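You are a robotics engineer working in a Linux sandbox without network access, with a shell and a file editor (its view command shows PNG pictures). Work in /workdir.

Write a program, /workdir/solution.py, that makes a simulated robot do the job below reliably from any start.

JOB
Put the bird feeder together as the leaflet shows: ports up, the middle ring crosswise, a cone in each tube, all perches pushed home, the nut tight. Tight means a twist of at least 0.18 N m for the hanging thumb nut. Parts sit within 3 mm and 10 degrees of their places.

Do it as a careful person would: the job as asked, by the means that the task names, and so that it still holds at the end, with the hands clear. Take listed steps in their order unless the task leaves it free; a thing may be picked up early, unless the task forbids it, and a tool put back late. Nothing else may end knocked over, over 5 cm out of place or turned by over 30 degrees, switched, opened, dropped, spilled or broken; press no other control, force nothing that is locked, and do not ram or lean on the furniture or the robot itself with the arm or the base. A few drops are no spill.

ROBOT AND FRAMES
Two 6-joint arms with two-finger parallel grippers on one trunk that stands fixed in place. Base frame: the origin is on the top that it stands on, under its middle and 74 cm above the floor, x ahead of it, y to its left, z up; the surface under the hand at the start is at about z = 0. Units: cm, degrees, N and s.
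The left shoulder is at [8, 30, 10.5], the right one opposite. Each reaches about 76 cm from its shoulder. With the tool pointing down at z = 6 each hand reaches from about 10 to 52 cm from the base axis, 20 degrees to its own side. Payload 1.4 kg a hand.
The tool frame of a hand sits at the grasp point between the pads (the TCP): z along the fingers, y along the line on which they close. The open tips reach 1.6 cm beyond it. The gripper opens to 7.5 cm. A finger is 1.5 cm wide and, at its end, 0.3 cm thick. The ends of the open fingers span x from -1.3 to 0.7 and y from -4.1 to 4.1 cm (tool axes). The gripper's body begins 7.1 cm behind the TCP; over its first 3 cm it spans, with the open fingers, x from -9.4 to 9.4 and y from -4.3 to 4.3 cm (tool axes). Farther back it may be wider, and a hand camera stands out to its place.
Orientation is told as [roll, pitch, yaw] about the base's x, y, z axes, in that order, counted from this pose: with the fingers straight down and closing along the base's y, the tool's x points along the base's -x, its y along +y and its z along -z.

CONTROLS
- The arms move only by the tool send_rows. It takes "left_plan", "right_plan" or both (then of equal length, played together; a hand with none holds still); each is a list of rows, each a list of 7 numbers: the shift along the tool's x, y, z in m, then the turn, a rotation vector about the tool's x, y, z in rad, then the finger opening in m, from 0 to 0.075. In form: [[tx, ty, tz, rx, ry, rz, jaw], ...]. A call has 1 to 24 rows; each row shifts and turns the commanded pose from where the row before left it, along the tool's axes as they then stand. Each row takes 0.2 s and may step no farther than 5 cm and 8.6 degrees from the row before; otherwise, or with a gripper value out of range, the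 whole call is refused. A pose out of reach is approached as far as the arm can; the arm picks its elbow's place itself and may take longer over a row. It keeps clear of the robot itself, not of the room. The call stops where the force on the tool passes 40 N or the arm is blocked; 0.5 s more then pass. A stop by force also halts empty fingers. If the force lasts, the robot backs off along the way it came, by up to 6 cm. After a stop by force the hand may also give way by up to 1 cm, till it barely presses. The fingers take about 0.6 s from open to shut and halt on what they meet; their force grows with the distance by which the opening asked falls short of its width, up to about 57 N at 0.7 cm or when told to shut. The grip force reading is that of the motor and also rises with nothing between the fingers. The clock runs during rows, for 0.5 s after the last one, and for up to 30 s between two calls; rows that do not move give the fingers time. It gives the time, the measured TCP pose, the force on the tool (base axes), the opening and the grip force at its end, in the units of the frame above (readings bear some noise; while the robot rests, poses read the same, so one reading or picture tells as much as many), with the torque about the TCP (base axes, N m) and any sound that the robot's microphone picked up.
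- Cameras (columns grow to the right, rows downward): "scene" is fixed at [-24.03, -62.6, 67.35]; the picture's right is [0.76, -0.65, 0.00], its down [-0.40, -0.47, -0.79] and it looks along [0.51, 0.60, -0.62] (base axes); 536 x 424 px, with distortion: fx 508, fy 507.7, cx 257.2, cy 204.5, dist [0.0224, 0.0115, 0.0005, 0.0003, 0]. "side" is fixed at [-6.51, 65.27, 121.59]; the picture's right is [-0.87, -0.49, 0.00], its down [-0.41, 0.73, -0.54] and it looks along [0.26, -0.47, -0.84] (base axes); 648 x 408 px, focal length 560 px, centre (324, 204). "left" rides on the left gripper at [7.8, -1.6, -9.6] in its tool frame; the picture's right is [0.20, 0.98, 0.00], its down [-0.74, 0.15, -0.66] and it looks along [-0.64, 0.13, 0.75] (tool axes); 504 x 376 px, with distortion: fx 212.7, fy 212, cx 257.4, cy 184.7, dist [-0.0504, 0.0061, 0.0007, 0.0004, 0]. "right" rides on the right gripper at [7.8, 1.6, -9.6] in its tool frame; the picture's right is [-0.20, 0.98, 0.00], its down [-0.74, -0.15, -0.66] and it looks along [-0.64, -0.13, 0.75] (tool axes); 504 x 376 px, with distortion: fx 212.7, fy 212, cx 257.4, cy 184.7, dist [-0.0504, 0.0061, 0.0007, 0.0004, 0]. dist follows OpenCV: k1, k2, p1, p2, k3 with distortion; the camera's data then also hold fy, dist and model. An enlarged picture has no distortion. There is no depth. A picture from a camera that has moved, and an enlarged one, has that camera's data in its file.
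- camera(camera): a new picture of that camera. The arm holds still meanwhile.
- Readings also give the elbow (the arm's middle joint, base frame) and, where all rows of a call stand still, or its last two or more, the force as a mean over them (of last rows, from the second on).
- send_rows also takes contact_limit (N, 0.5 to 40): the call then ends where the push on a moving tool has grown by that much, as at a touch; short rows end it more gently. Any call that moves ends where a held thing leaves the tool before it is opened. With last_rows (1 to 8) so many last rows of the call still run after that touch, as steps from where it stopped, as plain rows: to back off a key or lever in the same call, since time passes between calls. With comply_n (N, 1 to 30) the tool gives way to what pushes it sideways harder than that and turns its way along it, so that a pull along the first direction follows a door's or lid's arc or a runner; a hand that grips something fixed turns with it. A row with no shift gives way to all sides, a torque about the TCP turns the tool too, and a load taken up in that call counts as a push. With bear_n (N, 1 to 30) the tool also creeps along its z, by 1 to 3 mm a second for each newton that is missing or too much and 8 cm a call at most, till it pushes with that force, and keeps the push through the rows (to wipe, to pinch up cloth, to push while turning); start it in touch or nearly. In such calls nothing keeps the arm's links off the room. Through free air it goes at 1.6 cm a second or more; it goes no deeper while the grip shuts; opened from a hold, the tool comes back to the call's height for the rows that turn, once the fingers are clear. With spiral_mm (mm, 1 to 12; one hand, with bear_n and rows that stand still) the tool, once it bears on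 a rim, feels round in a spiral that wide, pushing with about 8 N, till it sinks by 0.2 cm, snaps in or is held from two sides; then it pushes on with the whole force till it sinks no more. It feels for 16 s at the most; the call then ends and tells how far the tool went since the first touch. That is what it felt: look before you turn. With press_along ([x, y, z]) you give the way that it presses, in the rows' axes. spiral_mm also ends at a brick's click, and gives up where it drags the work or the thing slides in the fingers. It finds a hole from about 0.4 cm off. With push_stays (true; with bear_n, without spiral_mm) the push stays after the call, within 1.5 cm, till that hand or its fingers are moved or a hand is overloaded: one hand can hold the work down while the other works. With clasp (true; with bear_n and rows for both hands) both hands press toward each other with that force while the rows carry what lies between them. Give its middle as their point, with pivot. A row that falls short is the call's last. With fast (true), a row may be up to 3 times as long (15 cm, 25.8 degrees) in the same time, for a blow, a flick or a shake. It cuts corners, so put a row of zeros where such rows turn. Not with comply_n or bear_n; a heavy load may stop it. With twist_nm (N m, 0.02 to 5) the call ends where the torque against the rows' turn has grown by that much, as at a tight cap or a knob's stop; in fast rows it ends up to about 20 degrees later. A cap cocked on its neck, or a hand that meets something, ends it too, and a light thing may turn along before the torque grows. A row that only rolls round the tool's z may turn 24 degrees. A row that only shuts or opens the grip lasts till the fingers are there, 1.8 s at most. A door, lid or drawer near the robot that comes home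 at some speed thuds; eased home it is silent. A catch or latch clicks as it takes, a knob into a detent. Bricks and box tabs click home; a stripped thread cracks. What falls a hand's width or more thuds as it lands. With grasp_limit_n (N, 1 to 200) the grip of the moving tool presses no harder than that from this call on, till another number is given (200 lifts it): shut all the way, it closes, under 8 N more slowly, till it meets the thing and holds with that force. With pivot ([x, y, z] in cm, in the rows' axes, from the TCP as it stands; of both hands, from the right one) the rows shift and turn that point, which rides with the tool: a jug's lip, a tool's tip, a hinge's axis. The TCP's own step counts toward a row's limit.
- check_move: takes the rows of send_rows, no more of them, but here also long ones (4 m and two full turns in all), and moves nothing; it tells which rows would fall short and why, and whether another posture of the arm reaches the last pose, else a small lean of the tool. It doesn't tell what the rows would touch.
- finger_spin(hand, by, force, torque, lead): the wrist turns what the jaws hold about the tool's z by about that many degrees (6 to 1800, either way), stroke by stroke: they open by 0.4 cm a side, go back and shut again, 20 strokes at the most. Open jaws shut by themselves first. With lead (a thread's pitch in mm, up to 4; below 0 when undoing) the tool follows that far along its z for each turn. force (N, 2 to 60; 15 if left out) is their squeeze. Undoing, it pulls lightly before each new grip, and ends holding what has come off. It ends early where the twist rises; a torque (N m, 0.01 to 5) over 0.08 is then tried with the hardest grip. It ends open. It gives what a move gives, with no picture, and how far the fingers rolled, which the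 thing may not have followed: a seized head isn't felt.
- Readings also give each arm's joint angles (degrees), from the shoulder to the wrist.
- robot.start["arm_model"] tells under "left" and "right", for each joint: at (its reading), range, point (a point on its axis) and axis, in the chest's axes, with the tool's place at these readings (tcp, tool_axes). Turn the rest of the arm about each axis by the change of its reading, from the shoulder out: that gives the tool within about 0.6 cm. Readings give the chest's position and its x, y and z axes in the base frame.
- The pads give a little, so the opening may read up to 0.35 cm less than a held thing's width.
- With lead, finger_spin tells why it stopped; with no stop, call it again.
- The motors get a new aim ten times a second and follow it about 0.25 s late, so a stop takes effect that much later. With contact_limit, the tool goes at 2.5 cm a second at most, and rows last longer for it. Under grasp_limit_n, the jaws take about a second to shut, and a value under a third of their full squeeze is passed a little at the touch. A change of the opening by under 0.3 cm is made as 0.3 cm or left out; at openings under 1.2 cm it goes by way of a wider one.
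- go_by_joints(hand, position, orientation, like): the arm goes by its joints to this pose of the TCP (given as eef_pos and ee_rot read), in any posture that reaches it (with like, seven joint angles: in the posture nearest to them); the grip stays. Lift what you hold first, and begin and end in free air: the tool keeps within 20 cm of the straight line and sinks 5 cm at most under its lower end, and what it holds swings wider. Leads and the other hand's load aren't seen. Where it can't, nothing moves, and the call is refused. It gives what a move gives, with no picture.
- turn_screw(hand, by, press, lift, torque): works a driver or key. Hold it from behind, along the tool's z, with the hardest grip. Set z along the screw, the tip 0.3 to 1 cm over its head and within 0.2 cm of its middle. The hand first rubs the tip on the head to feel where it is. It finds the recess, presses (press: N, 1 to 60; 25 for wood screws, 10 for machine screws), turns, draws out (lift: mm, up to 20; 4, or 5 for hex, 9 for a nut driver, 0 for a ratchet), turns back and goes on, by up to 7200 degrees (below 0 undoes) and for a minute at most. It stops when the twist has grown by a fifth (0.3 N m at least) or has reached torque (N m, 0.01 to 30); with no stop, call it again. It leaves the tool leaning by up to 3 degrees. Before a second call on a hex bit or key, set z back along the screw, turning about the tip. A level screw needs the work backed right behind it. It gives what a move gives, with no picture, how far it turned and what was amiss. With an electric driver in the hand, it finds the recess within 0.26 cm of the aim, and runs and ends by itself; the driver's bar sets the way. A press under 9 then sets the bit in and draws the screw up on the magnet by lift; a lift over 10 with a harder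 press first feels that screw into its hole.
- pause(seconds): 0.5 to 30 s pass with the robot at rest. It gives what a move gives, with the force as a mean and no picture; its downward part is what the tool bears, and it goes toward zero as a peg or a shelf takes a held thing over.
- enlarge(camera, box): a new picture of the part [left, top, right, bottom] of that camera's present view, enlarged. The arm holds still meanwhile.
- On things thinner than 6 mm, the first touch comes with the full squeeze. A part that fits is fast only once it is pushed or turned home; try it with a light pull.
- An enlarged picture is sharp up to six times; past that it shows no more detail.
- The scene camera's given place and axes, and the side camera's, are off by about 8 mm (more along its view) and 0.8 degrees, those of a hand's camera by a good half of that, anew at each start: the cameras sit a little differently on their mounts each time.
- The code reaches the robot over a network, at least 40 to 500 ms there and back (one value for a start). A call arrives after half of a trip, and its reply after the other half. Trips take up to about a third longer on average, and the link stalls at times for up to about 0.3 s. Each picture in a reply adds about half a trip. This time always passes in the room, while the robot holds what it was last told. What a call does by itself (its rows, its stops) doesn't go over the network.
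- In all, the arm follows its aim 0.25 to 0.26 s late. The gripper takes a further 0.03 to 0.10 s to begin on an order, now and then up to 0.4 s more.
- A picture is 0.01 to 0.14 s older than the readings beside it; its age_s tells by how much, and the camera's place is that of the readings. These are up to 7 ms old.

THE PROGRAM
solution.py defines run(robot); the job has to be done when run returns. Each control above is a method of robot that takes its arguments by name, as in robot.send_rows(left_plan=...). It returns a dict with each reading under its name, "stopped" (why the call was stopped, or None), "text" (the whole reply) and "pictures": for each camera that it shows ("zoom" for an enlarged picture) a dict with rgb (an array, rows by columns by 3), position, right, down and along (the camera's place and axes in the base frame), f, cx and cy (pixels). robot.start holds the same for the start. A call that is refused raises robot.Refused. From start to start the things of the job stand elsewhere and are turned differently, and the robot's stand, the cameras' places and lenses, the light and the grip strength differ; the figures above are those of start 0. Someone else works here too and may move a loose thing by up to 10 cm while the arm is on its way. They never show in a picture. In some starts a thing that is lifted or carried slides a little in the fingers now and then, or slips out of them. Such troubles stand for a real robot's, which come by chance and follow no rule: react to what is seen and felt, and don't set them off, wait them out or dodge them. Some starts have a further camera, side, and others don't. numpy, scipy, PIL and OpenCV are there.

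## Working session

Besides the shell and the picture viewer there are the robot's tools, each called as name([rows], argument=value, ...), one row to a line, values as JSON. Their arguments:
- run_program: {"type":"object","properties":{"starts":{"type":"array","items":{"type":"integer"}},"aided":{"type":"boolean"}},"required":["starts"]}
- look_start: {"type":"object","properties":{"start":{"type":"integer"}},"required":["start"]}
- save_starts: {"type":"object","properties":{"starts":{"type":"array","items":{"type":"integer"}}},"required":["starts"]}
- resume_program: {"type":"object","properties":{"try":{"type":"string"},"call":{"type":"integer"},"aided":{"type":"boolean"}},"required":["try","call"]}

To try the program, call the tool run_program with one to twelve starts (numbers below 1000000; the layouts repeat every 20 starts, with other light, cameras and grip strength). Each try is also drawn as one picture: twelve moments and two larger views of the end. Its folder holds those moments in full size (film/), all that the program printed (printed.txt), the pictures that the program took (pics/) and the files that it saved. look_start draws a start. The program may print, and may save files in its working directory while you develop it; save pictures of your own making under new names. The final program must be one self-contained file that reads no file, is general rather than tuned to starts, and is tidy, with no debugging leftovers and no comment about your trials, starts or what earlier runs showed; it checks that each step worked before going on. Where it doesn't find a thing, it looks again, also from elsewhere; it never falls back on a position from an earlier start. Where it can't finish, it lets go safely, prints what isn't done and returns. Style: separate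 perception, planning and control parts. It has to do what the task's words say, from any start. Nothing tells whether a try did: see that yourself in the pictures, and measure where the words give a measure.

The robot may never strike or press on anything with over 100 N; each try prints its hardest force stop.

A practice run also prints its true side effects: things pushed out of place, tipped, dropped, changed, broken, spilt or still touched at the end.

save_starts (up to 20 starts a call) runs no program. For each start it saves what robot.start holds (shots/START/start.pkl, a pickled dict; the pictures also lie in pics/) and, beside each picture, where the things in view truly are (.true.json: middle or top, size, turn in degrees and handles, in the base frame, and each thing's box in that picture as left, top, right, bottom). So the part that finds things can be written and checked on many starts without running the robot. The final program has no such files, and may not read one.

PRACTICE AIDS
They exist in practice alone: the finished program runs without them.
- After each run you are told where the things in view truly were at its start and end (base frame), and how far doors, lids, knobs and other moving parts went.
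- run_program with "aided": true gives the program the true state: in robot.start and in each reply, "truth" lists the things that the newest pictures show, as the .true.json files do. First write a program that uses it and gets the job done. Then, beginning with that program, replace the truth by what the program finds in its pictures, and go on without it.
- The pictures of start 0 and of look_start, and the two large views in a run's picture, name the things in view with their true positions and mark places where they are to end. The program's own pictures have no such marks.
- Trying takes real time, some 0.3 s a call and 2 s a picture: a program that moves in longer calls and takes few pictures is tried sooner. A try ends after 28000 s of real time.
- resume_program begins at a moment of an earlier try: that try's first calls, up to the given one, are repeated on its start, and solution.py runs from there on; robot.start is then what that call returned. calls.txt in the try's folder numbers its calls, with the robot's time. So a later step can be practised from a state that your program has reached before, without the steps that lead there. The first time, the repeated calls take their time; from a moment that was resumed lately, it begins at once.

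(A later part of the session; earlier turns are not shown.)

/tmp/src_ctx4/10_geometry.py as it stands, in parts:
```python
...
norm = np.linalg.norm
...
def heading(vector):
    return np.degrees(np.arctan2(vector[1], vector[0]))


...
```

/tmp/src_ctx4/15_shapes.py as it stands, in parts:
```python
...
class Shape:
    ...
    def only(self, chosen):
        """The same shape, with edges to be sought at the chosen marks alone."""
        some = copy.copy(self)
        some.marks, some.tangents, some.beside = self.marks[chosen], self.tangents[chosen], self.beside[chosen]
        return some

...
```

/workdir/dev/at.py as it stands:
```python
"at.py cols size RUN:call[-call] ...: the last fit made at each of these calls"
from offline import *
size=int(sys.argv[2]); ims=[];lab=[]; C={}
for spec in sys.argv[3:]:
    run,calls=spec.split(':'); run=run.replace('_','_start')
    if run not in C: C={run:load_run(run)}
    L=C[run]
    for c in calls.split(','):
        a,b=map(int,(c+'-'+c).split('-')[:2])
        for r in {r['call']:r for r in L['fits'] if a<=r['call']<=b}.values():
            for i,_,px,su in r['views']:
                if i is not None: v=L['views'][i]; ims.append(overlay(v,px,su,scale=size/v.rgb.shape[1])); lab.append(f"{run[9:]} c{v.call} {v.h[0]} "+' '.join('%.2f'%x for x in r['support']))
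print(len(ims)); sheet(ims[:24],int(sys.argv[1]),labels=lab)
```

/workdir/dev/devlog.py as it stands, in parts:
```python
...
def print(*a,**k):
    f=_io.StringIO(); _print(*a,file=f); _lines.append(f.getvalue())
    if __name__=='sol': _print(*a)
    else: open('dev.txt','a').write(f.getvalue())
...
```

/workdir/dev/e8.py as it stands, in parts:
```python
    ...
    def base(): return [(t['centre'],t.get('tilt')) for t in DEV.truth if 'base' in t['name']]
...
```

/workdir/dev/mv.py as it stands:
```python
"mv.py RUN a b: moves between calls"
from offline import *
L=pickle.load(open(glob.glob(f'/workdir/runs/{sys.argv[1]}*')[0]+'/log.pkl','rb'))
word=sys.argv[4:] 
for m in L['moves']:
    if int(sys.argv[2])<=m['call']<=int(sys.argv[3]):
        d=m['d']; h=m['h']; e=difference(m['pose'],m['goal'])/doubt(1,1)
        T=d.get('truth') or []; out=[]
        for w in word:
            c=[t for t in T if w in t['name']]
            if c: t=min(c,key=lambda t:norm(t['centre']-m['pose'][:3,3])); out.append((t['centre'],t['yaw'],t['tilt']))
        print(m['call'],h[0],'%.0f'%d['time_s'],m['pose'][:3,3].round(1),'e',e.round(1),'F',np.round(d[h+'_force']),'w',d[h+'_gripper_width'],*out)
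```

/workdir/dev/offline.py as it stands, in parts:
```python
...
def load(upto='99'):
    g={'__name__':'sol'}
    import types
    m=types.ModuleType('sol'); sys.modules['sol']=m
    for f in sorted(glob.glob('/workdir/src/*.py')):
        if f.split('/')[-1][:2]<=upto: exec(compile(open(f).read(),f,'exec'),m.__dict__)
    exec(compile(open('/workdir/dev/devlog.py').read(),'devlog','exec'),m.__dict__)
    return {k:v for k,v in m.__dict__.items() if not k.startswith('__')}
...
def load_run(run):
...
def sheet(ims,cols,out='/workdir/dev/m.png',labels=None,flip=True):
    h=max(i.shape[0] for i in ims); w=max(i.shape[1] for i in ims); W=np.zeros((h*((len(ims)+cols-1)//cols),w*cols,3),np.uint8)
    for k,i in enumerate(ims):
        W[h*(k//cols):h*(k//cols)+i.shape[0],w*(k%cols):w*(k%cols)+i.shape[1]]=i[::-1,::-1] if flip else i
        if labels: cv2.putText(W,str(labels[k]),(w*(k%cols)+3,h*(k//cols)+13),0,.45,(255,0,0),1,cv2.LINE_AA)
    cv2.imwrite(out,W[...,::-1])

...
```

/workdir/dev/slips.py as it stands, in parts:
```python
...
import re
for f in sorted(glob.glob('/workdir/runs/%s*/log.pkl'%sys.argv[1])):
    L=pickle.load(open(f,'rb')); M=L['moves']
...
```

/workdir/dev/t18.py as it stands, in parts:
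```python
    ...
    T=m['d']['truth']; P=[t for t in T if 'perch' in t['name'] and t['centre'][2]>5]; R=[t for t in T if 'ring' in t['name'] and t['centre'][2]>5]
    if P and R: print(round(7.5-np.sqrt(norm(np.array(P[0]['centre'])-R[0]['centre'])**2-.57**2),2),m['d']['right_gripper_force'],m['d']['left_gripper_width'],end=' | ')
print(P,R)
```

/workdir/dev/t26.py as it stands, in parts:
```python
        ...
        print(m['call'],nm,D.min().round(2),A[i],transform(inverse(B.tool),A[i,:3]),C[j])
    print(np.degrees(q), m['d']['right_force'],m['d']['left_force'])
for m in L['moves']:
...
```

View /workdir/dev/m.png

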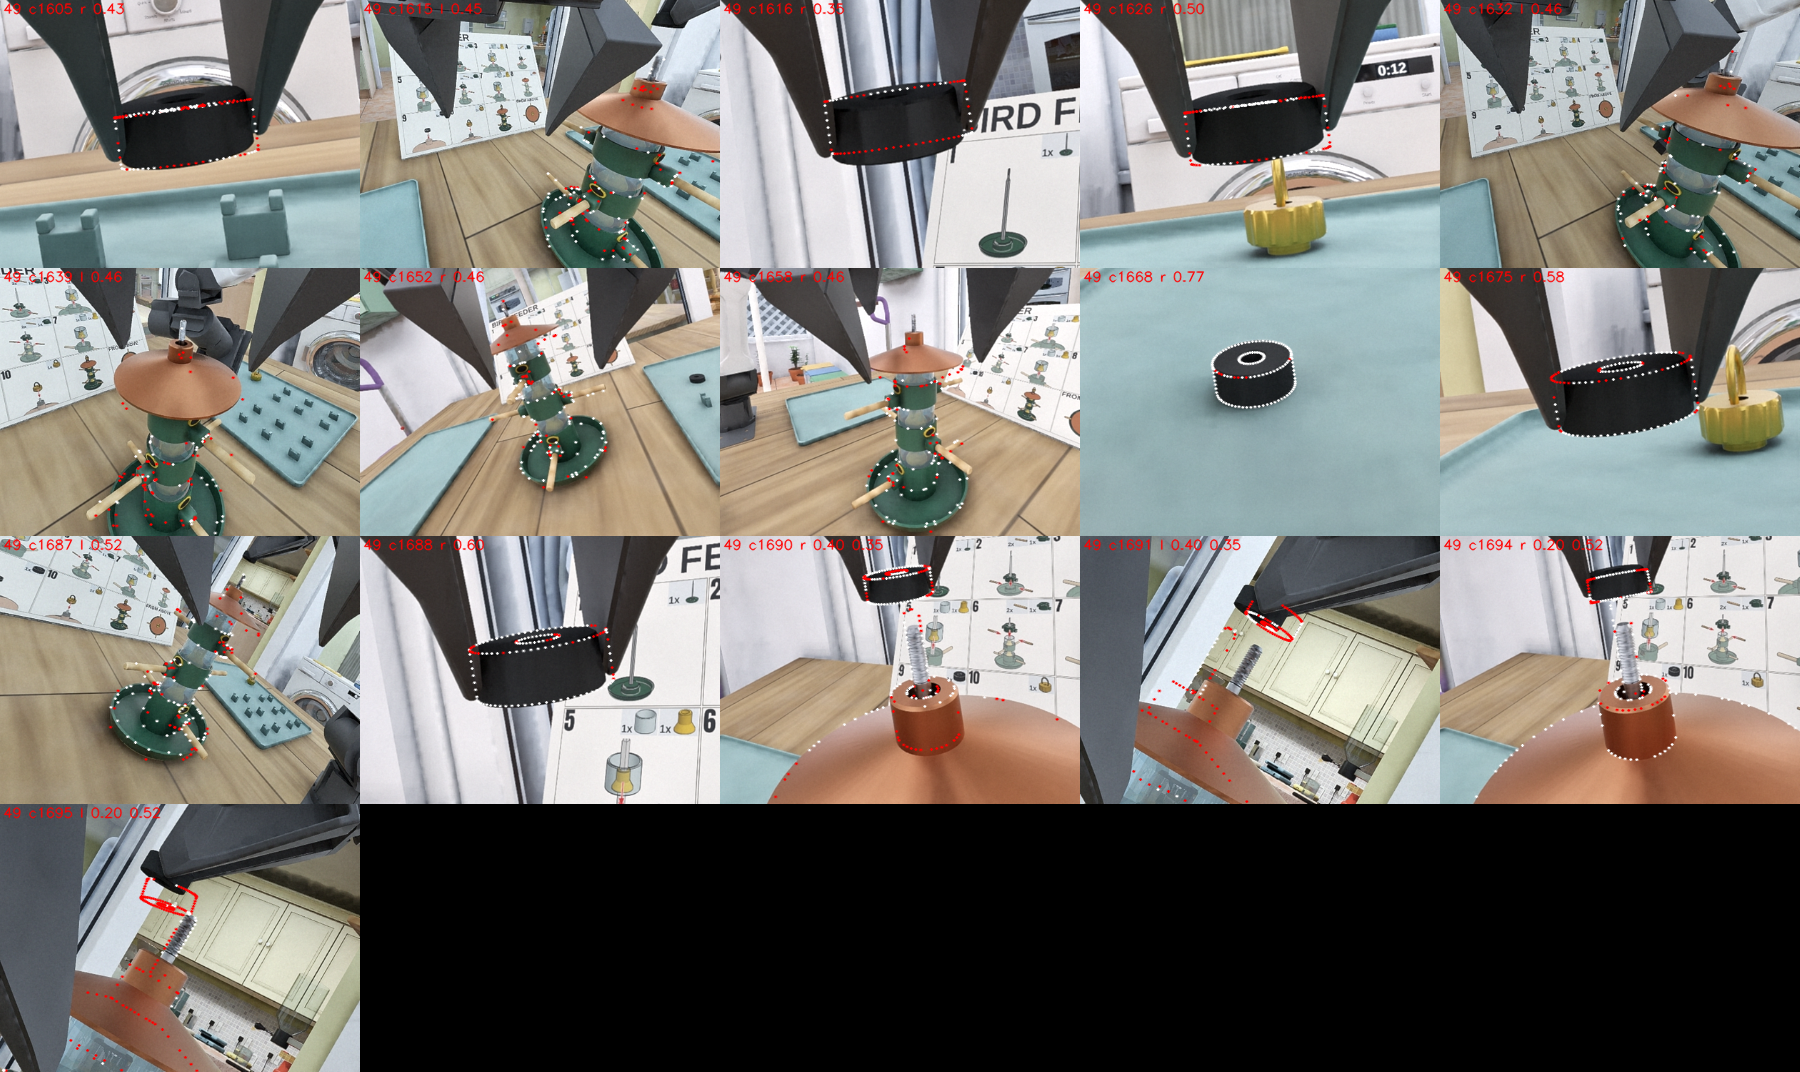

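```bash
cd /workdir/dev && cat > pd.py <<'E'
"perch distance from the nearest ring over time (changes only)"
from offline import *
for f in sorted(glob.glob('/workdir/runs/%s*/log.pkl'%sys.argv[1])):
    L=pickle.load(open(f,'rb')); H={}
    for m in L['moves']:
        T=m['d'].get('truth') or []; R=[t for t in T if 'ring' in t['name']]; B=[t for t in T if 'base' in t['name']]
        for t in T:
            if 'perch' in t['name'] and R and B:
                r=min(R,key=lambda r:norm(np.subtract(r['centre'],t['centre']))); d=np.subtract(t['centre'],r['centre'])
                if 5.5<norm(d)<7.4 and norm(np.subtract(r['centre'],B[0]['centre'])[:2])<.5 and min(abs(r['centre'][2]-z) for z in (3.5,9.1,14.7))<.5:
                    H.setdefault((round((r['centre'][2]-3.5)/5.6),round(heading(d)/90)%4),[]).append((m['call'],norm(d[:2])))
    print(f.split('/')[-2],{k:'%.2f>%.2f'%(np.mean([x[1] for x in v[:25]]),np.mean([x[1] for x in v[-25:]])) for k,v in H.items() if len(v)>8})
E
python3 pd.py 025; grep -h "depth" ../runs/025_start49/dev.txt ../runs/025_start51/dev.txt
```

```text
025_start40 {(0, 0): '6.10>6.06'}
025_start41 {(0, 0): '6.09>6.01'}
025_start44 {(0, 2): '6.10>6.10', (0, 0): '6.01>6.00'}
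025_start46 {(0, 2): '6.10>6.04', (0, 0): '6.09>6.10', (1, 1): '6.01>6.10', (1, 3): '6.10>6.00'}
025_start47 {}
025_start48 {(0, 2): '6.09>6.01', (0, 0): '6.03>6.11', (1, 1): '6.10>6.05', (1, 3): '6.02>6.05'}
025_start49 {(0, 0): '6.01>6.10', (0, 2): '6.10>6.00', (1, 3): '6.02>6.10', (1, 1): '6.49>6.40', (2, 2): '6.01>6.10', (2, 0): '6.10>6.00'}
025_start50 {(0, 2): '6.00>6.11', (0, 0): '6.10>6.01', (1, 3): '6.05>6.05', (1, 1): '6.11>6.05'}
025_start51 {(0, 2): '6.10>6.34', (0, 0): '6.00>6.06'}
025_start53 {(0, 0): '6.09>6.10'}
025_start54 {(0, 2): '6.00>6.05', (0, 0): '6.10>6.06', (1, 1): '6.10>6.00', (1, 3): '6.08>6.10'}
025_start55 {(0, 2): '6.01>6.04', (0, 0): '6.29>6.21'}
   depth 0.6 0.34 [-0.09  0.08 -1.48]
   depth 0.55 0.31 [-0.1  -0.05 -1.52]
   depth 0.59 0.12 [-0.15  0.13  0.2 ]
   depth 0.52 0.28 [-0.19  0.06 -0.36]
   depth 0.29 0.41 [-0.05  0.07 -1.  ]
   depth 0.32 0.39 [ 0.03 -0.02 -0.88]
   depth 0.6 0.36 [-0.02  0.   -1.44]
   depth 0.72 0.41 [ 0.05  0.   -1.48]
   depth 0.62 0.37 [-0.   -0.   -1.48]
   depth 0.61 0.42 [-0.04 -0.06 -1.44]
   depth 0.53 0.24 [ 0.11  0.01 -1.08]
   depth 0.52 0.33 [ 0.19  0.07 -0.92]
   depth 0.42 0.18 [ 0.2   0.03 -1.36]
   depth 0.53 0.28 [ 0.19  0.07 -1.64]
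```

```bash
cd /workdir/dev && cat > pd2.py <<'E'
"pd2.py RUN a b: depth of the perch nearest the right/left tcp in its ring"
from offline import *
L=pickle.load(open(glob.glob('/workdir/runs/%s*/log.pkl'%sys.argv[1])[0],'rb')); last=None
for m in L['moves']:
    if not int(sys.argv[2])<=m['call']<=int(sys.argv[3]): continue
    d=m['d']; T=d.get('truth') or []; R=[t for t in T if 'ring' in t['name']]; o=[]
    for t in T:
        if 'perch' in t['name'] and R and t['centre'][2]>2.5:
            r=min(R,key=lambda r:norm(np.subtract(r['centre'],t['centre']))); e=norm(np.subtract(t['centre'],r['centre']))
            if 5.5<e<7.9 and (len(sys.argv)>4 or abs(r['centre'][2]-3.5)>.3): o.append(round(float(np.sqrt(e*e-.57**2)),2))
    if o and (last is None or len(o)!=len(last) or np.abs(np.subtract(sorted(o),last)).max()>.12 or (len(sys.argv)<5 and norm(d['right_force'])>14)):
        print(m['call'],m['h'][0],sorted(o),'F',round(norm(d['left_force'])),round(norm(d['right_force'])),'w',d['left_gripper_width'],d['right_gripper_width']); last=sorted(o)
E
grep -n "== call\|depth" ../runs/025_start49/dev.txt | head -14 | cut -c1-60; python3 pd2.py 025_start49 480 800; echo; python3 pd2.py 025_start51 500 2000 all | head -20;  grep  "== call\|depth" ../runs/025_start55/dev.txt | head -6 | cut -c1-60; python3 pd2.py 025_start55 200 400
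```

```text
17:== call 151 step1 t=191 real 487
24:== call 176 step2 t=250 real 563
38:   depth 0.6 0.34 [-0.09  0.08 -1.48]
48:   depth 0.55 0.31 [-0.1  -0.05 -1.52]
73:== call 368 step3 t=550 real 1238
95:== call 422 step4 t=622 real 1365
137:== call 525 trouble t=749 real 1586
165:== call 593 step5 t=826 real 1715
183:   depth 0.59 0.12 [-0.15  0.13  0.2 ]
185:   depth 0.52 0.28 [-0.19  0.06 -0.36]
187:   depth 0.29 0.41 [-0.05  0.07 -1.  ]
189:   depth 0.32 0.39 [ 0.03 -0.02 -0.88]
203:   depth 0.6 0.36 [-0.02  0.   -1.44]
230:== call 846 step6 t=1209 real 2449
494 r [6.09, 6.09] F 1 5 w 7.46 4.81
642 r [7.79] F 0 4 w 5.61 0.67
643 r [7.42] F 7 2 w 5.61 0.67
644 r [7.28] F 5 6 w 5.61 0.67
647 r [7.51] F 6 3 w 5.61 0.67
651 r [7.87] F 4 2 w 5.61 0.67
653 r [7.37] F 2 2 w 5.61 0.67
654 r [7.24] F 6 4 w 5.61 0.67
658 r [6.89] F 12 13 w 5.61 0.67
659 r [6.83] F 16 18 w 5.61 0.67
660 r [6.89] F 23 23 w 5.61 0.67
661 r [6.75] F 11 10 w 5.61 0.67
679 r [6.87] F 0 5 w 5.61 2.6
683 r [6.7] F 14 14 w 5.61 0.67
684 r [6.63] F 18 21 w 5.61 0.67
685 r [6.66] F 28 25 w 5.61 0.67
704 r [6.43] F 20 16 w 5.61 0.67
705 r [6.4] F 20 21 w 5.61 0.67
706 r [6.41] F 28 26 w 5.61 0.67
755 r [6.42, 7.8] F 2 2 w 5.61 0.67
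756 r [6.52, 7.26] F 9 5 w 5.61 0.67
760 r [6.51, 6.72] F 8 10 w 5.61 0.67
761 r [6.03, 6.51] F 22 13 w 5.61 0.67
763 r [6.03, 6.41] F 20 18 w 5.61 0.67

500 r [6.02, 6.09] F 3 2 w 7.49 7.5
550 r [5.99, 6.21] F 2 2 w 7.49 4.83
672 r [5.99, 6.33] F 1 3 w 7.49 4.79
731 r [6.11, 6.2] F 2 5 w 7.49 4.81
735 r [5.99, 6.32] F 2 1 w 7.49 6.8
== call 142 step1 t=127 real 393
== call 168 step2 t=178 real 465
   depth 0.45 0.42 [-0.02  0.01 -1.44]
   depth 0.6 0.36 [ 0.07  0.09 -1.16]
   depth 0.55 0.3 [-0.02 -0.02 -1.24]
   depth 0.55 0.4 [-0.03 -0.01 -1.32]
213 r [7.82] F 2 6 w 5.62 0.68
214 r [7.23] F 2 6 w 5.62 0.68
215 r [7.01] F 9 6 w 5.62 0.68
218 r [6.6] F 9 10 w 5.62 0.68
219 r [6.11] F 11 15 w 5.62 0.68
220 r [6.12] F 17 20 w 5.62 0.68
221 r [6.02] F 16 21 w 5.62 0.68
272 r [6.04, 7.87] F 2 2 w 5.62 0.68
273 r [6.04, 7.28] F 4 3 w 5.62 0.68
274 r [6.04, 6.97] F 7 5 w 5.62 0.68
277 r [6.04, 6.36] F 9 8 w 5.62 0.68
278 r [6.06, 6.07] F 12 12 w 5.62 0.68
279 r [6.06, 6.07] F 13 16 w 5.62 0.68
280 r [6.04, 6.07] F 22 17 w 5.62 0.68
302 r [5.97, 6.05] F 13 15 w 5.62 0.68
303 r [5.97, 6.16] F 21 17 w 5.62 0.68
304 r [5.98, 6.42] F 3 2 w 5.62 0.68
324 r [6.05, 6.09] F 11 9 w 5.62 0.68
325 r [6.06, 6.09] F 17 15 w 5.62 0.68
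326 r [5.95, 6.09] F 24 20 w 5.62 0.68
327 r [6.06, 6.23] F 2 1 w 5.62 0.68
388 r [6.08, 6.11] F 1 3 w 7.5 5.48
```

```bash
cd /workdir/dev && sed -n 166,190p ../runs/025_start49/dev.txt | grep -v lookout | cut -c1-120; python3 - <<'E'
from offline import *
L=pickle.load(open('/workdir/runs/025_start51/log.pkl','rb')); last=None
for m in L['moves']:
    if 380<m['call']<740:
        T=m['d'].get('truth') or []; P=[(t['centre'],t['yaw'],t['tilt']) for t in T if ('perch' in t['name'] and 2.5<t['centre'][2]<3.3 and t['centre'][0]<28) or 'base' in t['name']]
        if len(P)==2 and P!=last: print(m['call'],m['h'][0],m['pose'][:3,3].round(1),m['d'][m['h']+'_gripper_width'],P); last=P
E
```

```text
   lying ring [-0.09 -0.11  0.09 -0.1  -0.07 -0.32] 0.62/0.86
   held ring [ 0.03  0.04 -0.06 -0.2  -0.15 -1.22] 0.68/0.87 5.65
   lying perch [-0.47  0.36 -0.08  0.02  0.01 -0.3 ] 0.95/0.92
   held perch [-0.05 -0.13  0.45 -0.55  8.38  0.54] 0.74/0.51 0.67
   climb meeting [ 0.5  -0.01  0.48  0.67] [  18.    1.   18.  -59.   62. -147.   -4.]
   held ring [ 0.01 -0.01 -0.01  0.13  0.08  0.42] 0.63/0.64 5.61
      relate [0.  0.6 0. ] 0.87 [0.46 0.61] [-0.12  0.15 -0.02  0.19  0.19  0.34]
   rel [ 0.28 -0.39  1.28] [-0.6   0.38]
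      relate [0.12 0.36 0.12] 0.97 [0.5  0.63] [-0.07  0.1  -0.01 -0.69 -0.52 -0.44]
   rel [-0.05 -0.03  0.77] [ 1.52 -0.59]
      relate [-0.24  0.24  0.24] 0.98 [0.38 0.64] [-0.01  0.02 -0.   -0.04 -0.04  0.  ]
   rel [ 0.19 -0.13 -0.07] [-2.83 -1.07]
      relate [0.24 0.24 0.12] 1.0 [0.51 0.64] [-0.04  0.05 -0.01 -0.47 -0.44 -0.17]
   rel [ 0.12 -0.26  0.64] [ 0.2  -0.73]
      relate [-0.12  0.24  0.36] 0.89 [0.42 0.64] [ 0.01 -0.01  0.   -0.12 -0.1  -0.11]
   rel [-0.    0.05 -0.26] [-1.21  0.52]
   depth 0.59 0.12 [-0.15  0.13  0.2 ]
   depth 0.52 0.28 [-0.19  0.06 -0.36]
   depth 0.29 0.41 [-0.05  0.07 -1.  ]
   depth 0.32 0.39 [ 0.03 -0.02 -0.88]
Not done: a perch stands 6 mm short of home.
381 l [43.3 12.7  8.3] 5.6 [([31.0, -8.0, 12.4], -90.0, 0), ([25.0, -7.8, 2.8], 175.0, 57)]
412 l [30.6 -6.6  9. ] 1.79 [([31.0, -8.0, 12.4], -90.0, 0), ([25.0, -7.8, 2.8], 175.0, 56)]
473 l [30.5 -6.9  8.5] 4.79 [([31.1, -8.1, 12.4], -90.0, 0), ([25.1, -7.8, 2.8], 176.0, 57)]
474 l [30.4 -7.   8.5] 4.79 [([31.1, -8.1, 12.4], -90.0, 0), ([25.1, -7.9, 2.8], 176.0, 56)]
476 l [30.5 -7.   8.5] 4.79 [([31.1, -8.1, 12.4], -90.0, 0), ([25.1, -7.9, 2.8], 176.0, 57)]
501 r [30.2 -8.7  8.6] 4.83 [([31.1, -8.1, 12.4], -90.0, 0), ([25.0, -7.8, 2.8], 176.0, 56)]
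503 r [30.1 -8.8  9.2] 4.83 [([31.1, -8.1, 12.4], -90.0, 0), ([25.0, -7.9, 3.2], 176.0, 58)]
507 r [30.3 -8.8  9.3] 6.82 [([31.1, -8.1, 12.4], -90.0, 0), ([25.0, -7.9, 2.8], 177.0, 56)]
550 r [30.5 -8.4  8.6] 4.83 [([31.1, -8.1, 12.4], -90.0, 0), ([24.9, -7.9, 2.8], 177.0, 56)]
552 r [30.3 -8.4  9.3] 4.83 [([31.1, -8.1, 12.4], -90.0, 0), ([24.9, -7.8, 2.8], 175.0, 57)]
560 r [29.8 -9.1  9. ] 4.83 [([31.1, -8.1, 12.4], -90.0, 0), ([24.9, -7.9, 2.8], 175.0, 57)]
561 r [29.6 -9.   8.9] 4.83 [([31.1, -8.1, 12.4], -90.0, 0), ([24.9, -7.9, 2.7], 175.0, 57)]
562 r [29.8 -9.   9. ] 4.83 [([31.1, -8.1, 12.4], -90.0, 0), ([24.9, -7.9, 2.8], 175.0, 57)]
582 r [30.3 -8.3  8.4] 4.81 [([31.1, -8.1, 12.4], -90.0, 0), ([24.9, -7.8, 2.7], 176.0, 56)]
590 r [30.2 -8.8  8.5] 4.81 [([30.9, -8.1, 12.4], -90.0, 0), ([24.8, -8.0, 2.7], 176.0, 57)]
591 r [30.4 -8.6  8.4] 4.81 [([31.1, -8.0, 12.4], -90.0, 0), ([25.0, -7.9, 2.8], 176.0, 57)]
592 r [30.4 -8.6  8.3] 4.81 [([31.1, -8.0, 12.4], -90.0, 0), ([25.0, -7.8, 2.7], 176.0, 57)]
594 r [30.5 -8.6  8.3] 4.81 [([31.1, -8.0, 12.4], -90.0, 0), ([25.0, -7.8, 2.8], 176.0, 57)]
595 r [30.4 -8.5  8.3] 4.81 [([31.1, -8.0, 12.4], -90.0, 0), ([25.0, -7.9, 2.7], 176.0, 57)]
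608 r [30.6 -8.   8.5] 4.79 [([31.1, -8.0, 12.4], -90.0, 0), ([24.9, -7.8, 2.7], 176.0, 56)]
613 r [30.4 -8.2  9. ] 4.79 [([31.0, -8.0, 12.4], -90.0, 0), ([24.8, -7.7, 3.2], 174.0, 58)]
616 l [24.8  7.9 16.7] 7.49 [([31.0, -8.0, 12.4], -90.0, 0), ([24.8, -7.8, 3.2], 175.0, 58)]
617 r [30.5 -8.2  9.1] 6.78 [([31.0, -8.0, 12.4], -90.0, 0), ([24.8, -7.8, 2.7], 177.0, 56)]
664 r [30.6 -8.   8.8] 4.79 [([30.9, -8.1, 12.4], -90.0, 0), ([24.8, -7.8, 3.0], 177.0, 56)]
667 r [30.3 -8.3  8.6] 4.79 [([30.9, -8.1, 12.4], -90.0, 0), ([24.8, -7.8, 2.6], 176.0, 58)]
668 r [30.6 -8.1  8.5] 4.79 [([30.9, -8.1, 12.4], -90.0, 0), ([24.8, -7.8, 2.8], 176.0, 56)]
669 r [30.5 -8.1  8.4] 4.79 [([30.9, -8.1, 12.4], -90.0, 0), ([24.8, -7.8, 2.7], 176.0, 56)]
672 r [30.6 -8.1  8.5] 4.79 [([30.9, -8.1, 12.4], -90.0, 0), ([24.7, -7.8, 2.7], 176.0, 56)]
673 r [30.5 -8.1  8.4] 6.78 [([30.9, -8.1, 12.4], -90.0, 0), ([24.8, -7.8, 2.7], 176.0, 56)]
726 r [30.2 -8.7  8.5] 4.81 [([30.9, -8.1, 12.4], -90.0, 0), ([24.8, -7.9, 2.7], 177.0, 56)]
735 r [30.3 -8.4  9.3] 6.8 [([30.9, -8.1, 12.4], -90.0, 0), ([24.7, -8.0, 2.7], 178.0, 56)]
```

```bash
cd /workdir/dev && python3 at.py 4 440 025_49:655-722 025_51:285-345 025_55:281-342
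```

```text
18
```

View /workdir/dev/m.png

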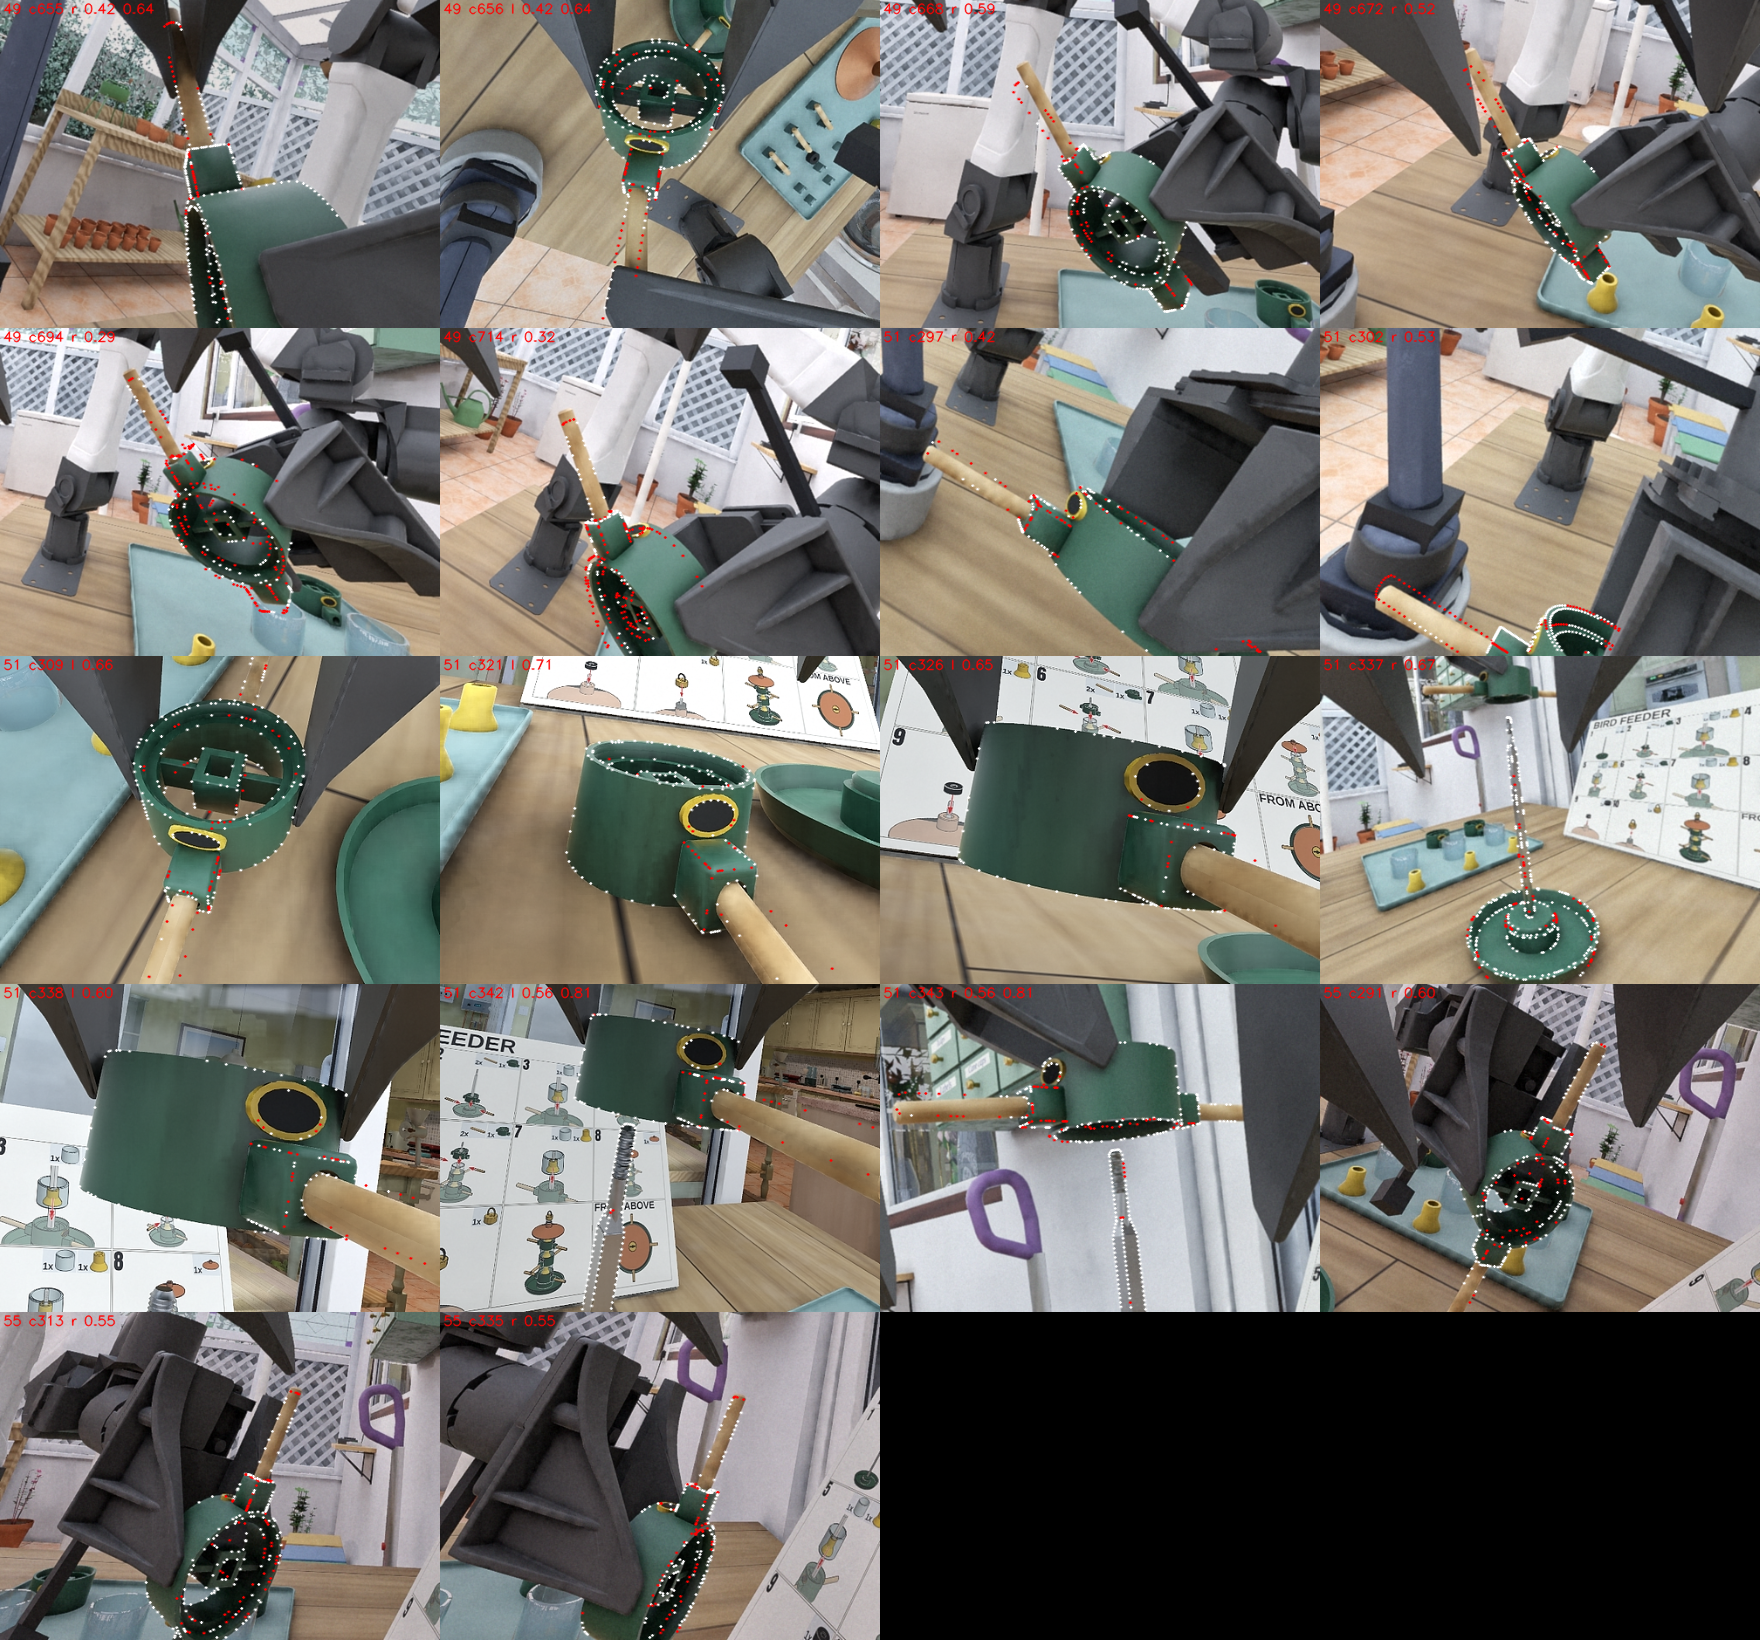

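```bash
cd /workdir
sed -n 17,60p runs/025_start47/dev.txt | cut -c1-140 | grep -v "climb look"; sed -n 188,196p runs/025_start44/dev.txt | cut -c1-330; cd dev; python3 - <<'E'
from offline import *
L=load_run('025_start47')
for n in L['notes']:
    if n[0]=='shift' and n[1]>150: print(n)
V=[v for v in L['views'] if 190<=v.call<=194]; sheet([v.rgb for v in V],3,labels=[f'{v.call} {v.h}' for v in V],flip=False)
import glob
A=[]
for f in glob.glob('/workdir/runs/025*/log.pkl'):
    for n in pickle.load(open(f,'rb'))['notes']:
        if n[0]=='shift' and n[2]!='none' and n[4]>1.1*n[3]: print(f[-10:-8],n[1],n[2],round(n[3],2),round(n[4],2),n[5])
E
python3 mv.py 025_start44 848 853
```

```text
== call 140 step1 t=145 real 396
   stack [-0.14 -0.    0.15  0.2   0.03  0.01] 0.62
   yaw [28.68 -3.15  0.15] 0.62 [(-41, 0.5), (0, 0.79), (0, 0.79), (0, 0.79), (0, 0.79), (0, 0.79)]
== call 165 step2 t=203 real 472
   lying ring [ 0.05 -0.02  0.06  0.05 -0.07  0.46] 0.57/0.91
   held ring [-0.02  0.1  -0.06 -0.12 -0.25  0.66] 0.58/0.83 5.67
   lying perch [ 0.21 -0.09 -0.11  0.03  0.01 -0.1 ] 0.94/0.88
   held perch [-0.05  0.06  0.34 -0.19  4.8   0.42] 0.83/0.73 0.69
   climb meeting [0.9  0.76 0.73 0.83] [ 40.  -8.  10. -49.  45. -33.  -0.]
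!! 192 the base has been moved
== call 192 trouble t=250 real 579
   climb spare_place [2.55 2.56 2.22 2.13] [ 43.   5. 156.]
!! 193 the base has been moved
== call 193 trouble t=250 real 605
   climb spare_place [2.76 2.75 2.74 2.76] [ 42.   4. 338.]
!! 194 the base has been moved
== call 194 trouble t=250 real 622
   climb spare_place [2.63 2.7  2.67 2.56] [41.  6. 50.]
!! 195 the base has been moved
== call 195 trouble t=250 real 643
   climb spare_place [2.74 2.75 2.72 2.71] [ 42.   4. 159.]
!! 196 the base has been moved
== call 196 trouble t=250 real 652
   climb spare_place [2.72 2.66 2.57 2.59] [41.  6. 90.]
!! 197 the base has been moved
== call 197 trouble t=250 real 671
!! GAVE UP the base has been moved
   climb spare_place [2.74 2.78 2.62 2.63] [41.  5.  3.]
END step 2
real 703 cpu 101 calls 201 pics 88
   ways 26 0.92 left -91
   handiest right 0.22 89
   climb sidestep [1.54 1.63 1.5  1.52] [-0. -0. -0. -0. -0. -0.]
   climb sidestep [1.75 1.67 1.75 1.83] [-0. -0. -0. -0. -0.  1.]
   lying ring [-0.38  0.01  0.33  0.34 -0.29 -0.01] 0.57/0.48
   [852] right right hand out of reach, approached as far as the arm can: row 1 (row 1: the arm would meet the other arm; short by 0.8 cm and 0.0 degrees)
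   [853] right right hand out of reach, approached as far as the arm can: row 1 (row 1: the arm would meet the other arm; short by 0.6 cm and 2.0 degrees)
!! 853 the right arm was stopped: out of reach
== call 853 trouble t=1098 real 2267
('shift', 151, 'left', np.float64(0.45365658313344426), np.float64(0.45365658313344426), array([0., 0., 0.]))
('shift', 156, 'right', np.float64(0.4693777785196327), np.float64(0.4592027818646725), array([0.3, 0. , 0. ]))
('shift', 159, 'right', np.float64(0.4756175097416051), np.float64(0.46174460716482585), array([0., 0., 0.]))
('shift', 161, 'right', np.float64(0.440771073950629), np.float64(0.4384493745237555), array([0.3, 0.3, 0. ]))
('shift', 163, 'right', np.float64(0.47346368007131273), np.float64(0.4677022936594394), array([0. , 0.3, 0. ]))
('shift', 175, 'right', np.float64(0.4578434288385726), np.float64(0.4476319207454782), array([0. , 0.3, 0. ]))
('shift', 177, 'right', np.float64(0.4266505828865135), np.float64(0.42006421548376843), array([0., 0., 0.]))
('shift', 190, 'left', np.float64(0.42420695127925595), np.float64(0.41895793142014565), array([ 0. , -0.3,  0. ]))
('shift', 192, None, np.float64(0.16202924462412474), np.float64(0.366606676805909), array([ 4.2, -3.6,  0. ]))
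('shift', 193, 'left', np.float64(0.1478926063356986), np.float64(0.3764148648589239), array([-4.2,  3.3,  0. ]))
('shift', 194, None, np.float64(0.17644242762976828), np.float64(0.36239776008496055), array([ 4.2, -3.3,  0. ]))
('shift', 195, 'left', np.float64(0.14874394695396104), np.float64(0.38114531800750484), array([-4.2,  3.3,  0. ]))
('shift', 196, None, np.float64(0.17916035805744404), np.float64(0.3537627341554526), array([ 4.2, -3.3,  0. ]))
('shift', 197, 'left', np.float64(0.14417553047260434), np.float64(0.3712977498114641), array([-4.2,  3.3,  0. ]))
('shift', 198, None, np.float64(0.15936654988231103), np.float64(0.35388478293939896), array([ 4.2, -3.3,  0. ]))
('shift', 199, 'left', np.float64(0.15487538823483563), np.float64(0.3932676963779047), array([-4.2,  3.3,  0. ]))
41 1722 None 0.25 0.28 [0.6 0.  0. ]
41 1965 None 0.35 0.39 [-0.3  1.2  0. ]
46 402 None 0.28 0.34 [3.6 1.8 0. ]
46 404 None 0.28 0.32 [3.6 1.8 0. ]
46 462 None 0.27 0.32 [3.6 2.1 0. ]
48 1419 None 0.5 0.55 [-0.6  0.9  0. ]
50 726 None 0.15 0.22 [0.  3.9 0. ]
50 728 None 0.17 0.25 [0.3 4.2 0. ]
47 192 None 0.16 0.37 [ 4.2 -3.6  0. ]
47 193 left 0.15 0.38 [-4.2  3.3  0. ]
47 194 None 0.18 0.36 [ 4.2 -3.3  0. ]
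47 195 left 0.15 0.38 [-4.2  3.3  0. ]
47 196 None 0.18 0.35 [ 4.2 -3.3  0. ]
47 197 left 0.14 0.37 [-4.2  3.3  0. ]
47 198 None 0.16 0.35 [ 4.2 -3.3  0. ]
47 199 left 0.15 0.39 [-4.2  3.3  0. ]
848 r 1094 [35.5 21.9  8.7] e [-0.1  0.1  0.3  0.2  0.1  0.3] F [ 0. -1.  0.] w 7.44
849 r 1096 [17.7 35.9  8.5] e [ 0.1 -0.   0.3  0.2 -0.5  0.2] F [-1. -4.  0.] w 7.44
851 r 1097 [17.6 35.9  8.5] e [ 0.4  0.   0.   0.2 -0.6 -0.7] F [5. 8. 1.] w 7.44
852 r 1098 [17.6 36.   8.5] e [0. 0. 0. 0. 0. 0.] F [5. 7. 1.] w 7.44
853 r 1098 [17.6 36.   8.4] e [0. 0. 0. 0. 0. 0.] F [4. 8. 1.] w 7.44
```

View /workdir/dev/m.png

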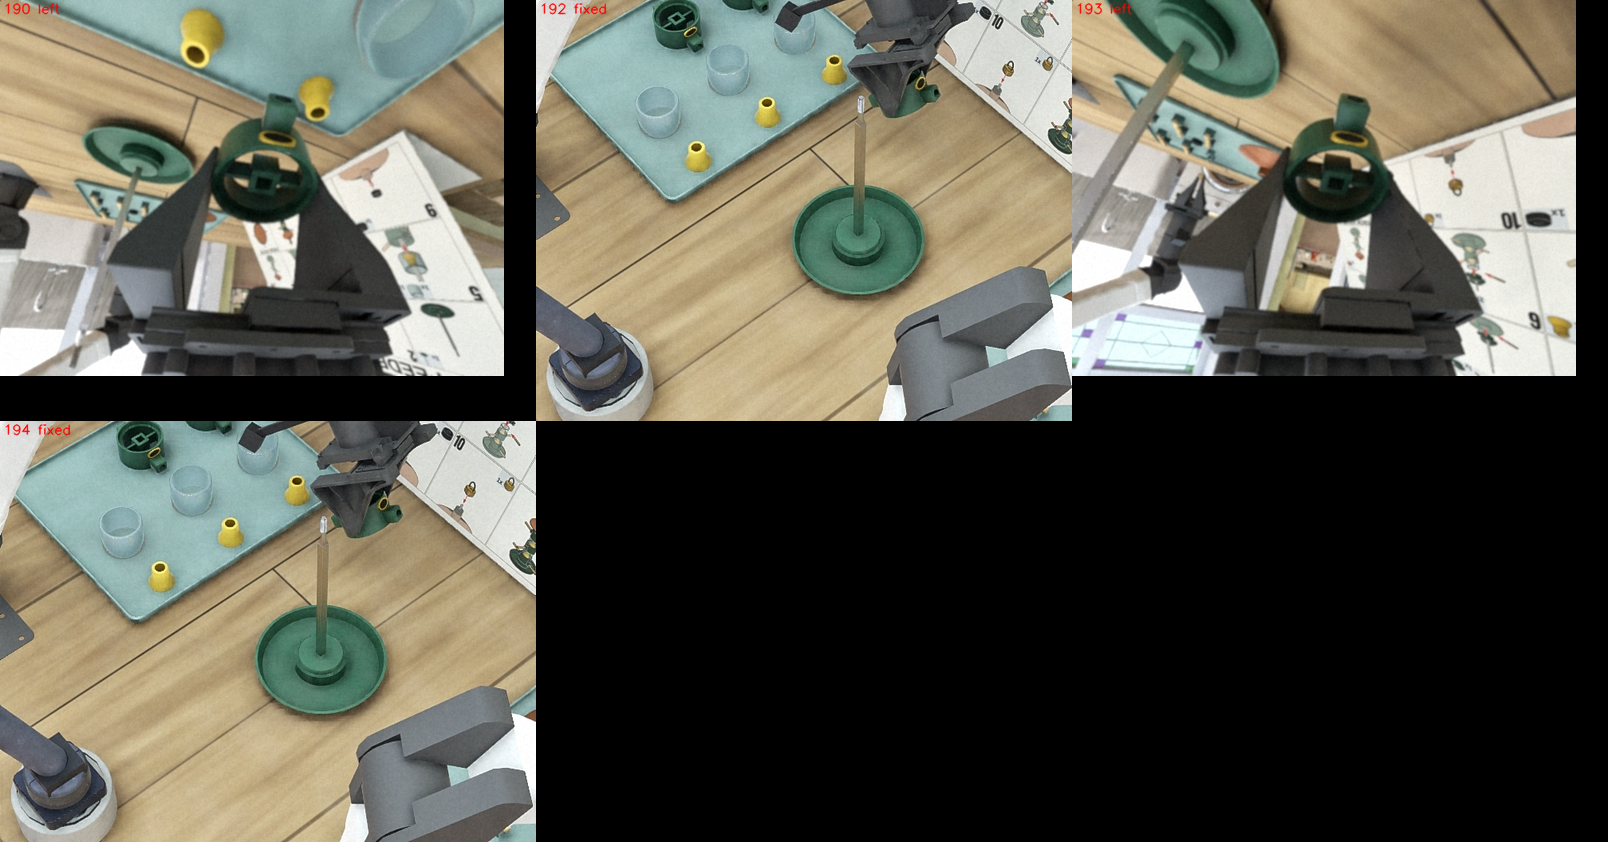

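```bash
cd /workdir
cd dev; python3 at.py 4 440 025_49:1470-1479,1545-1575
```

```text
18
```

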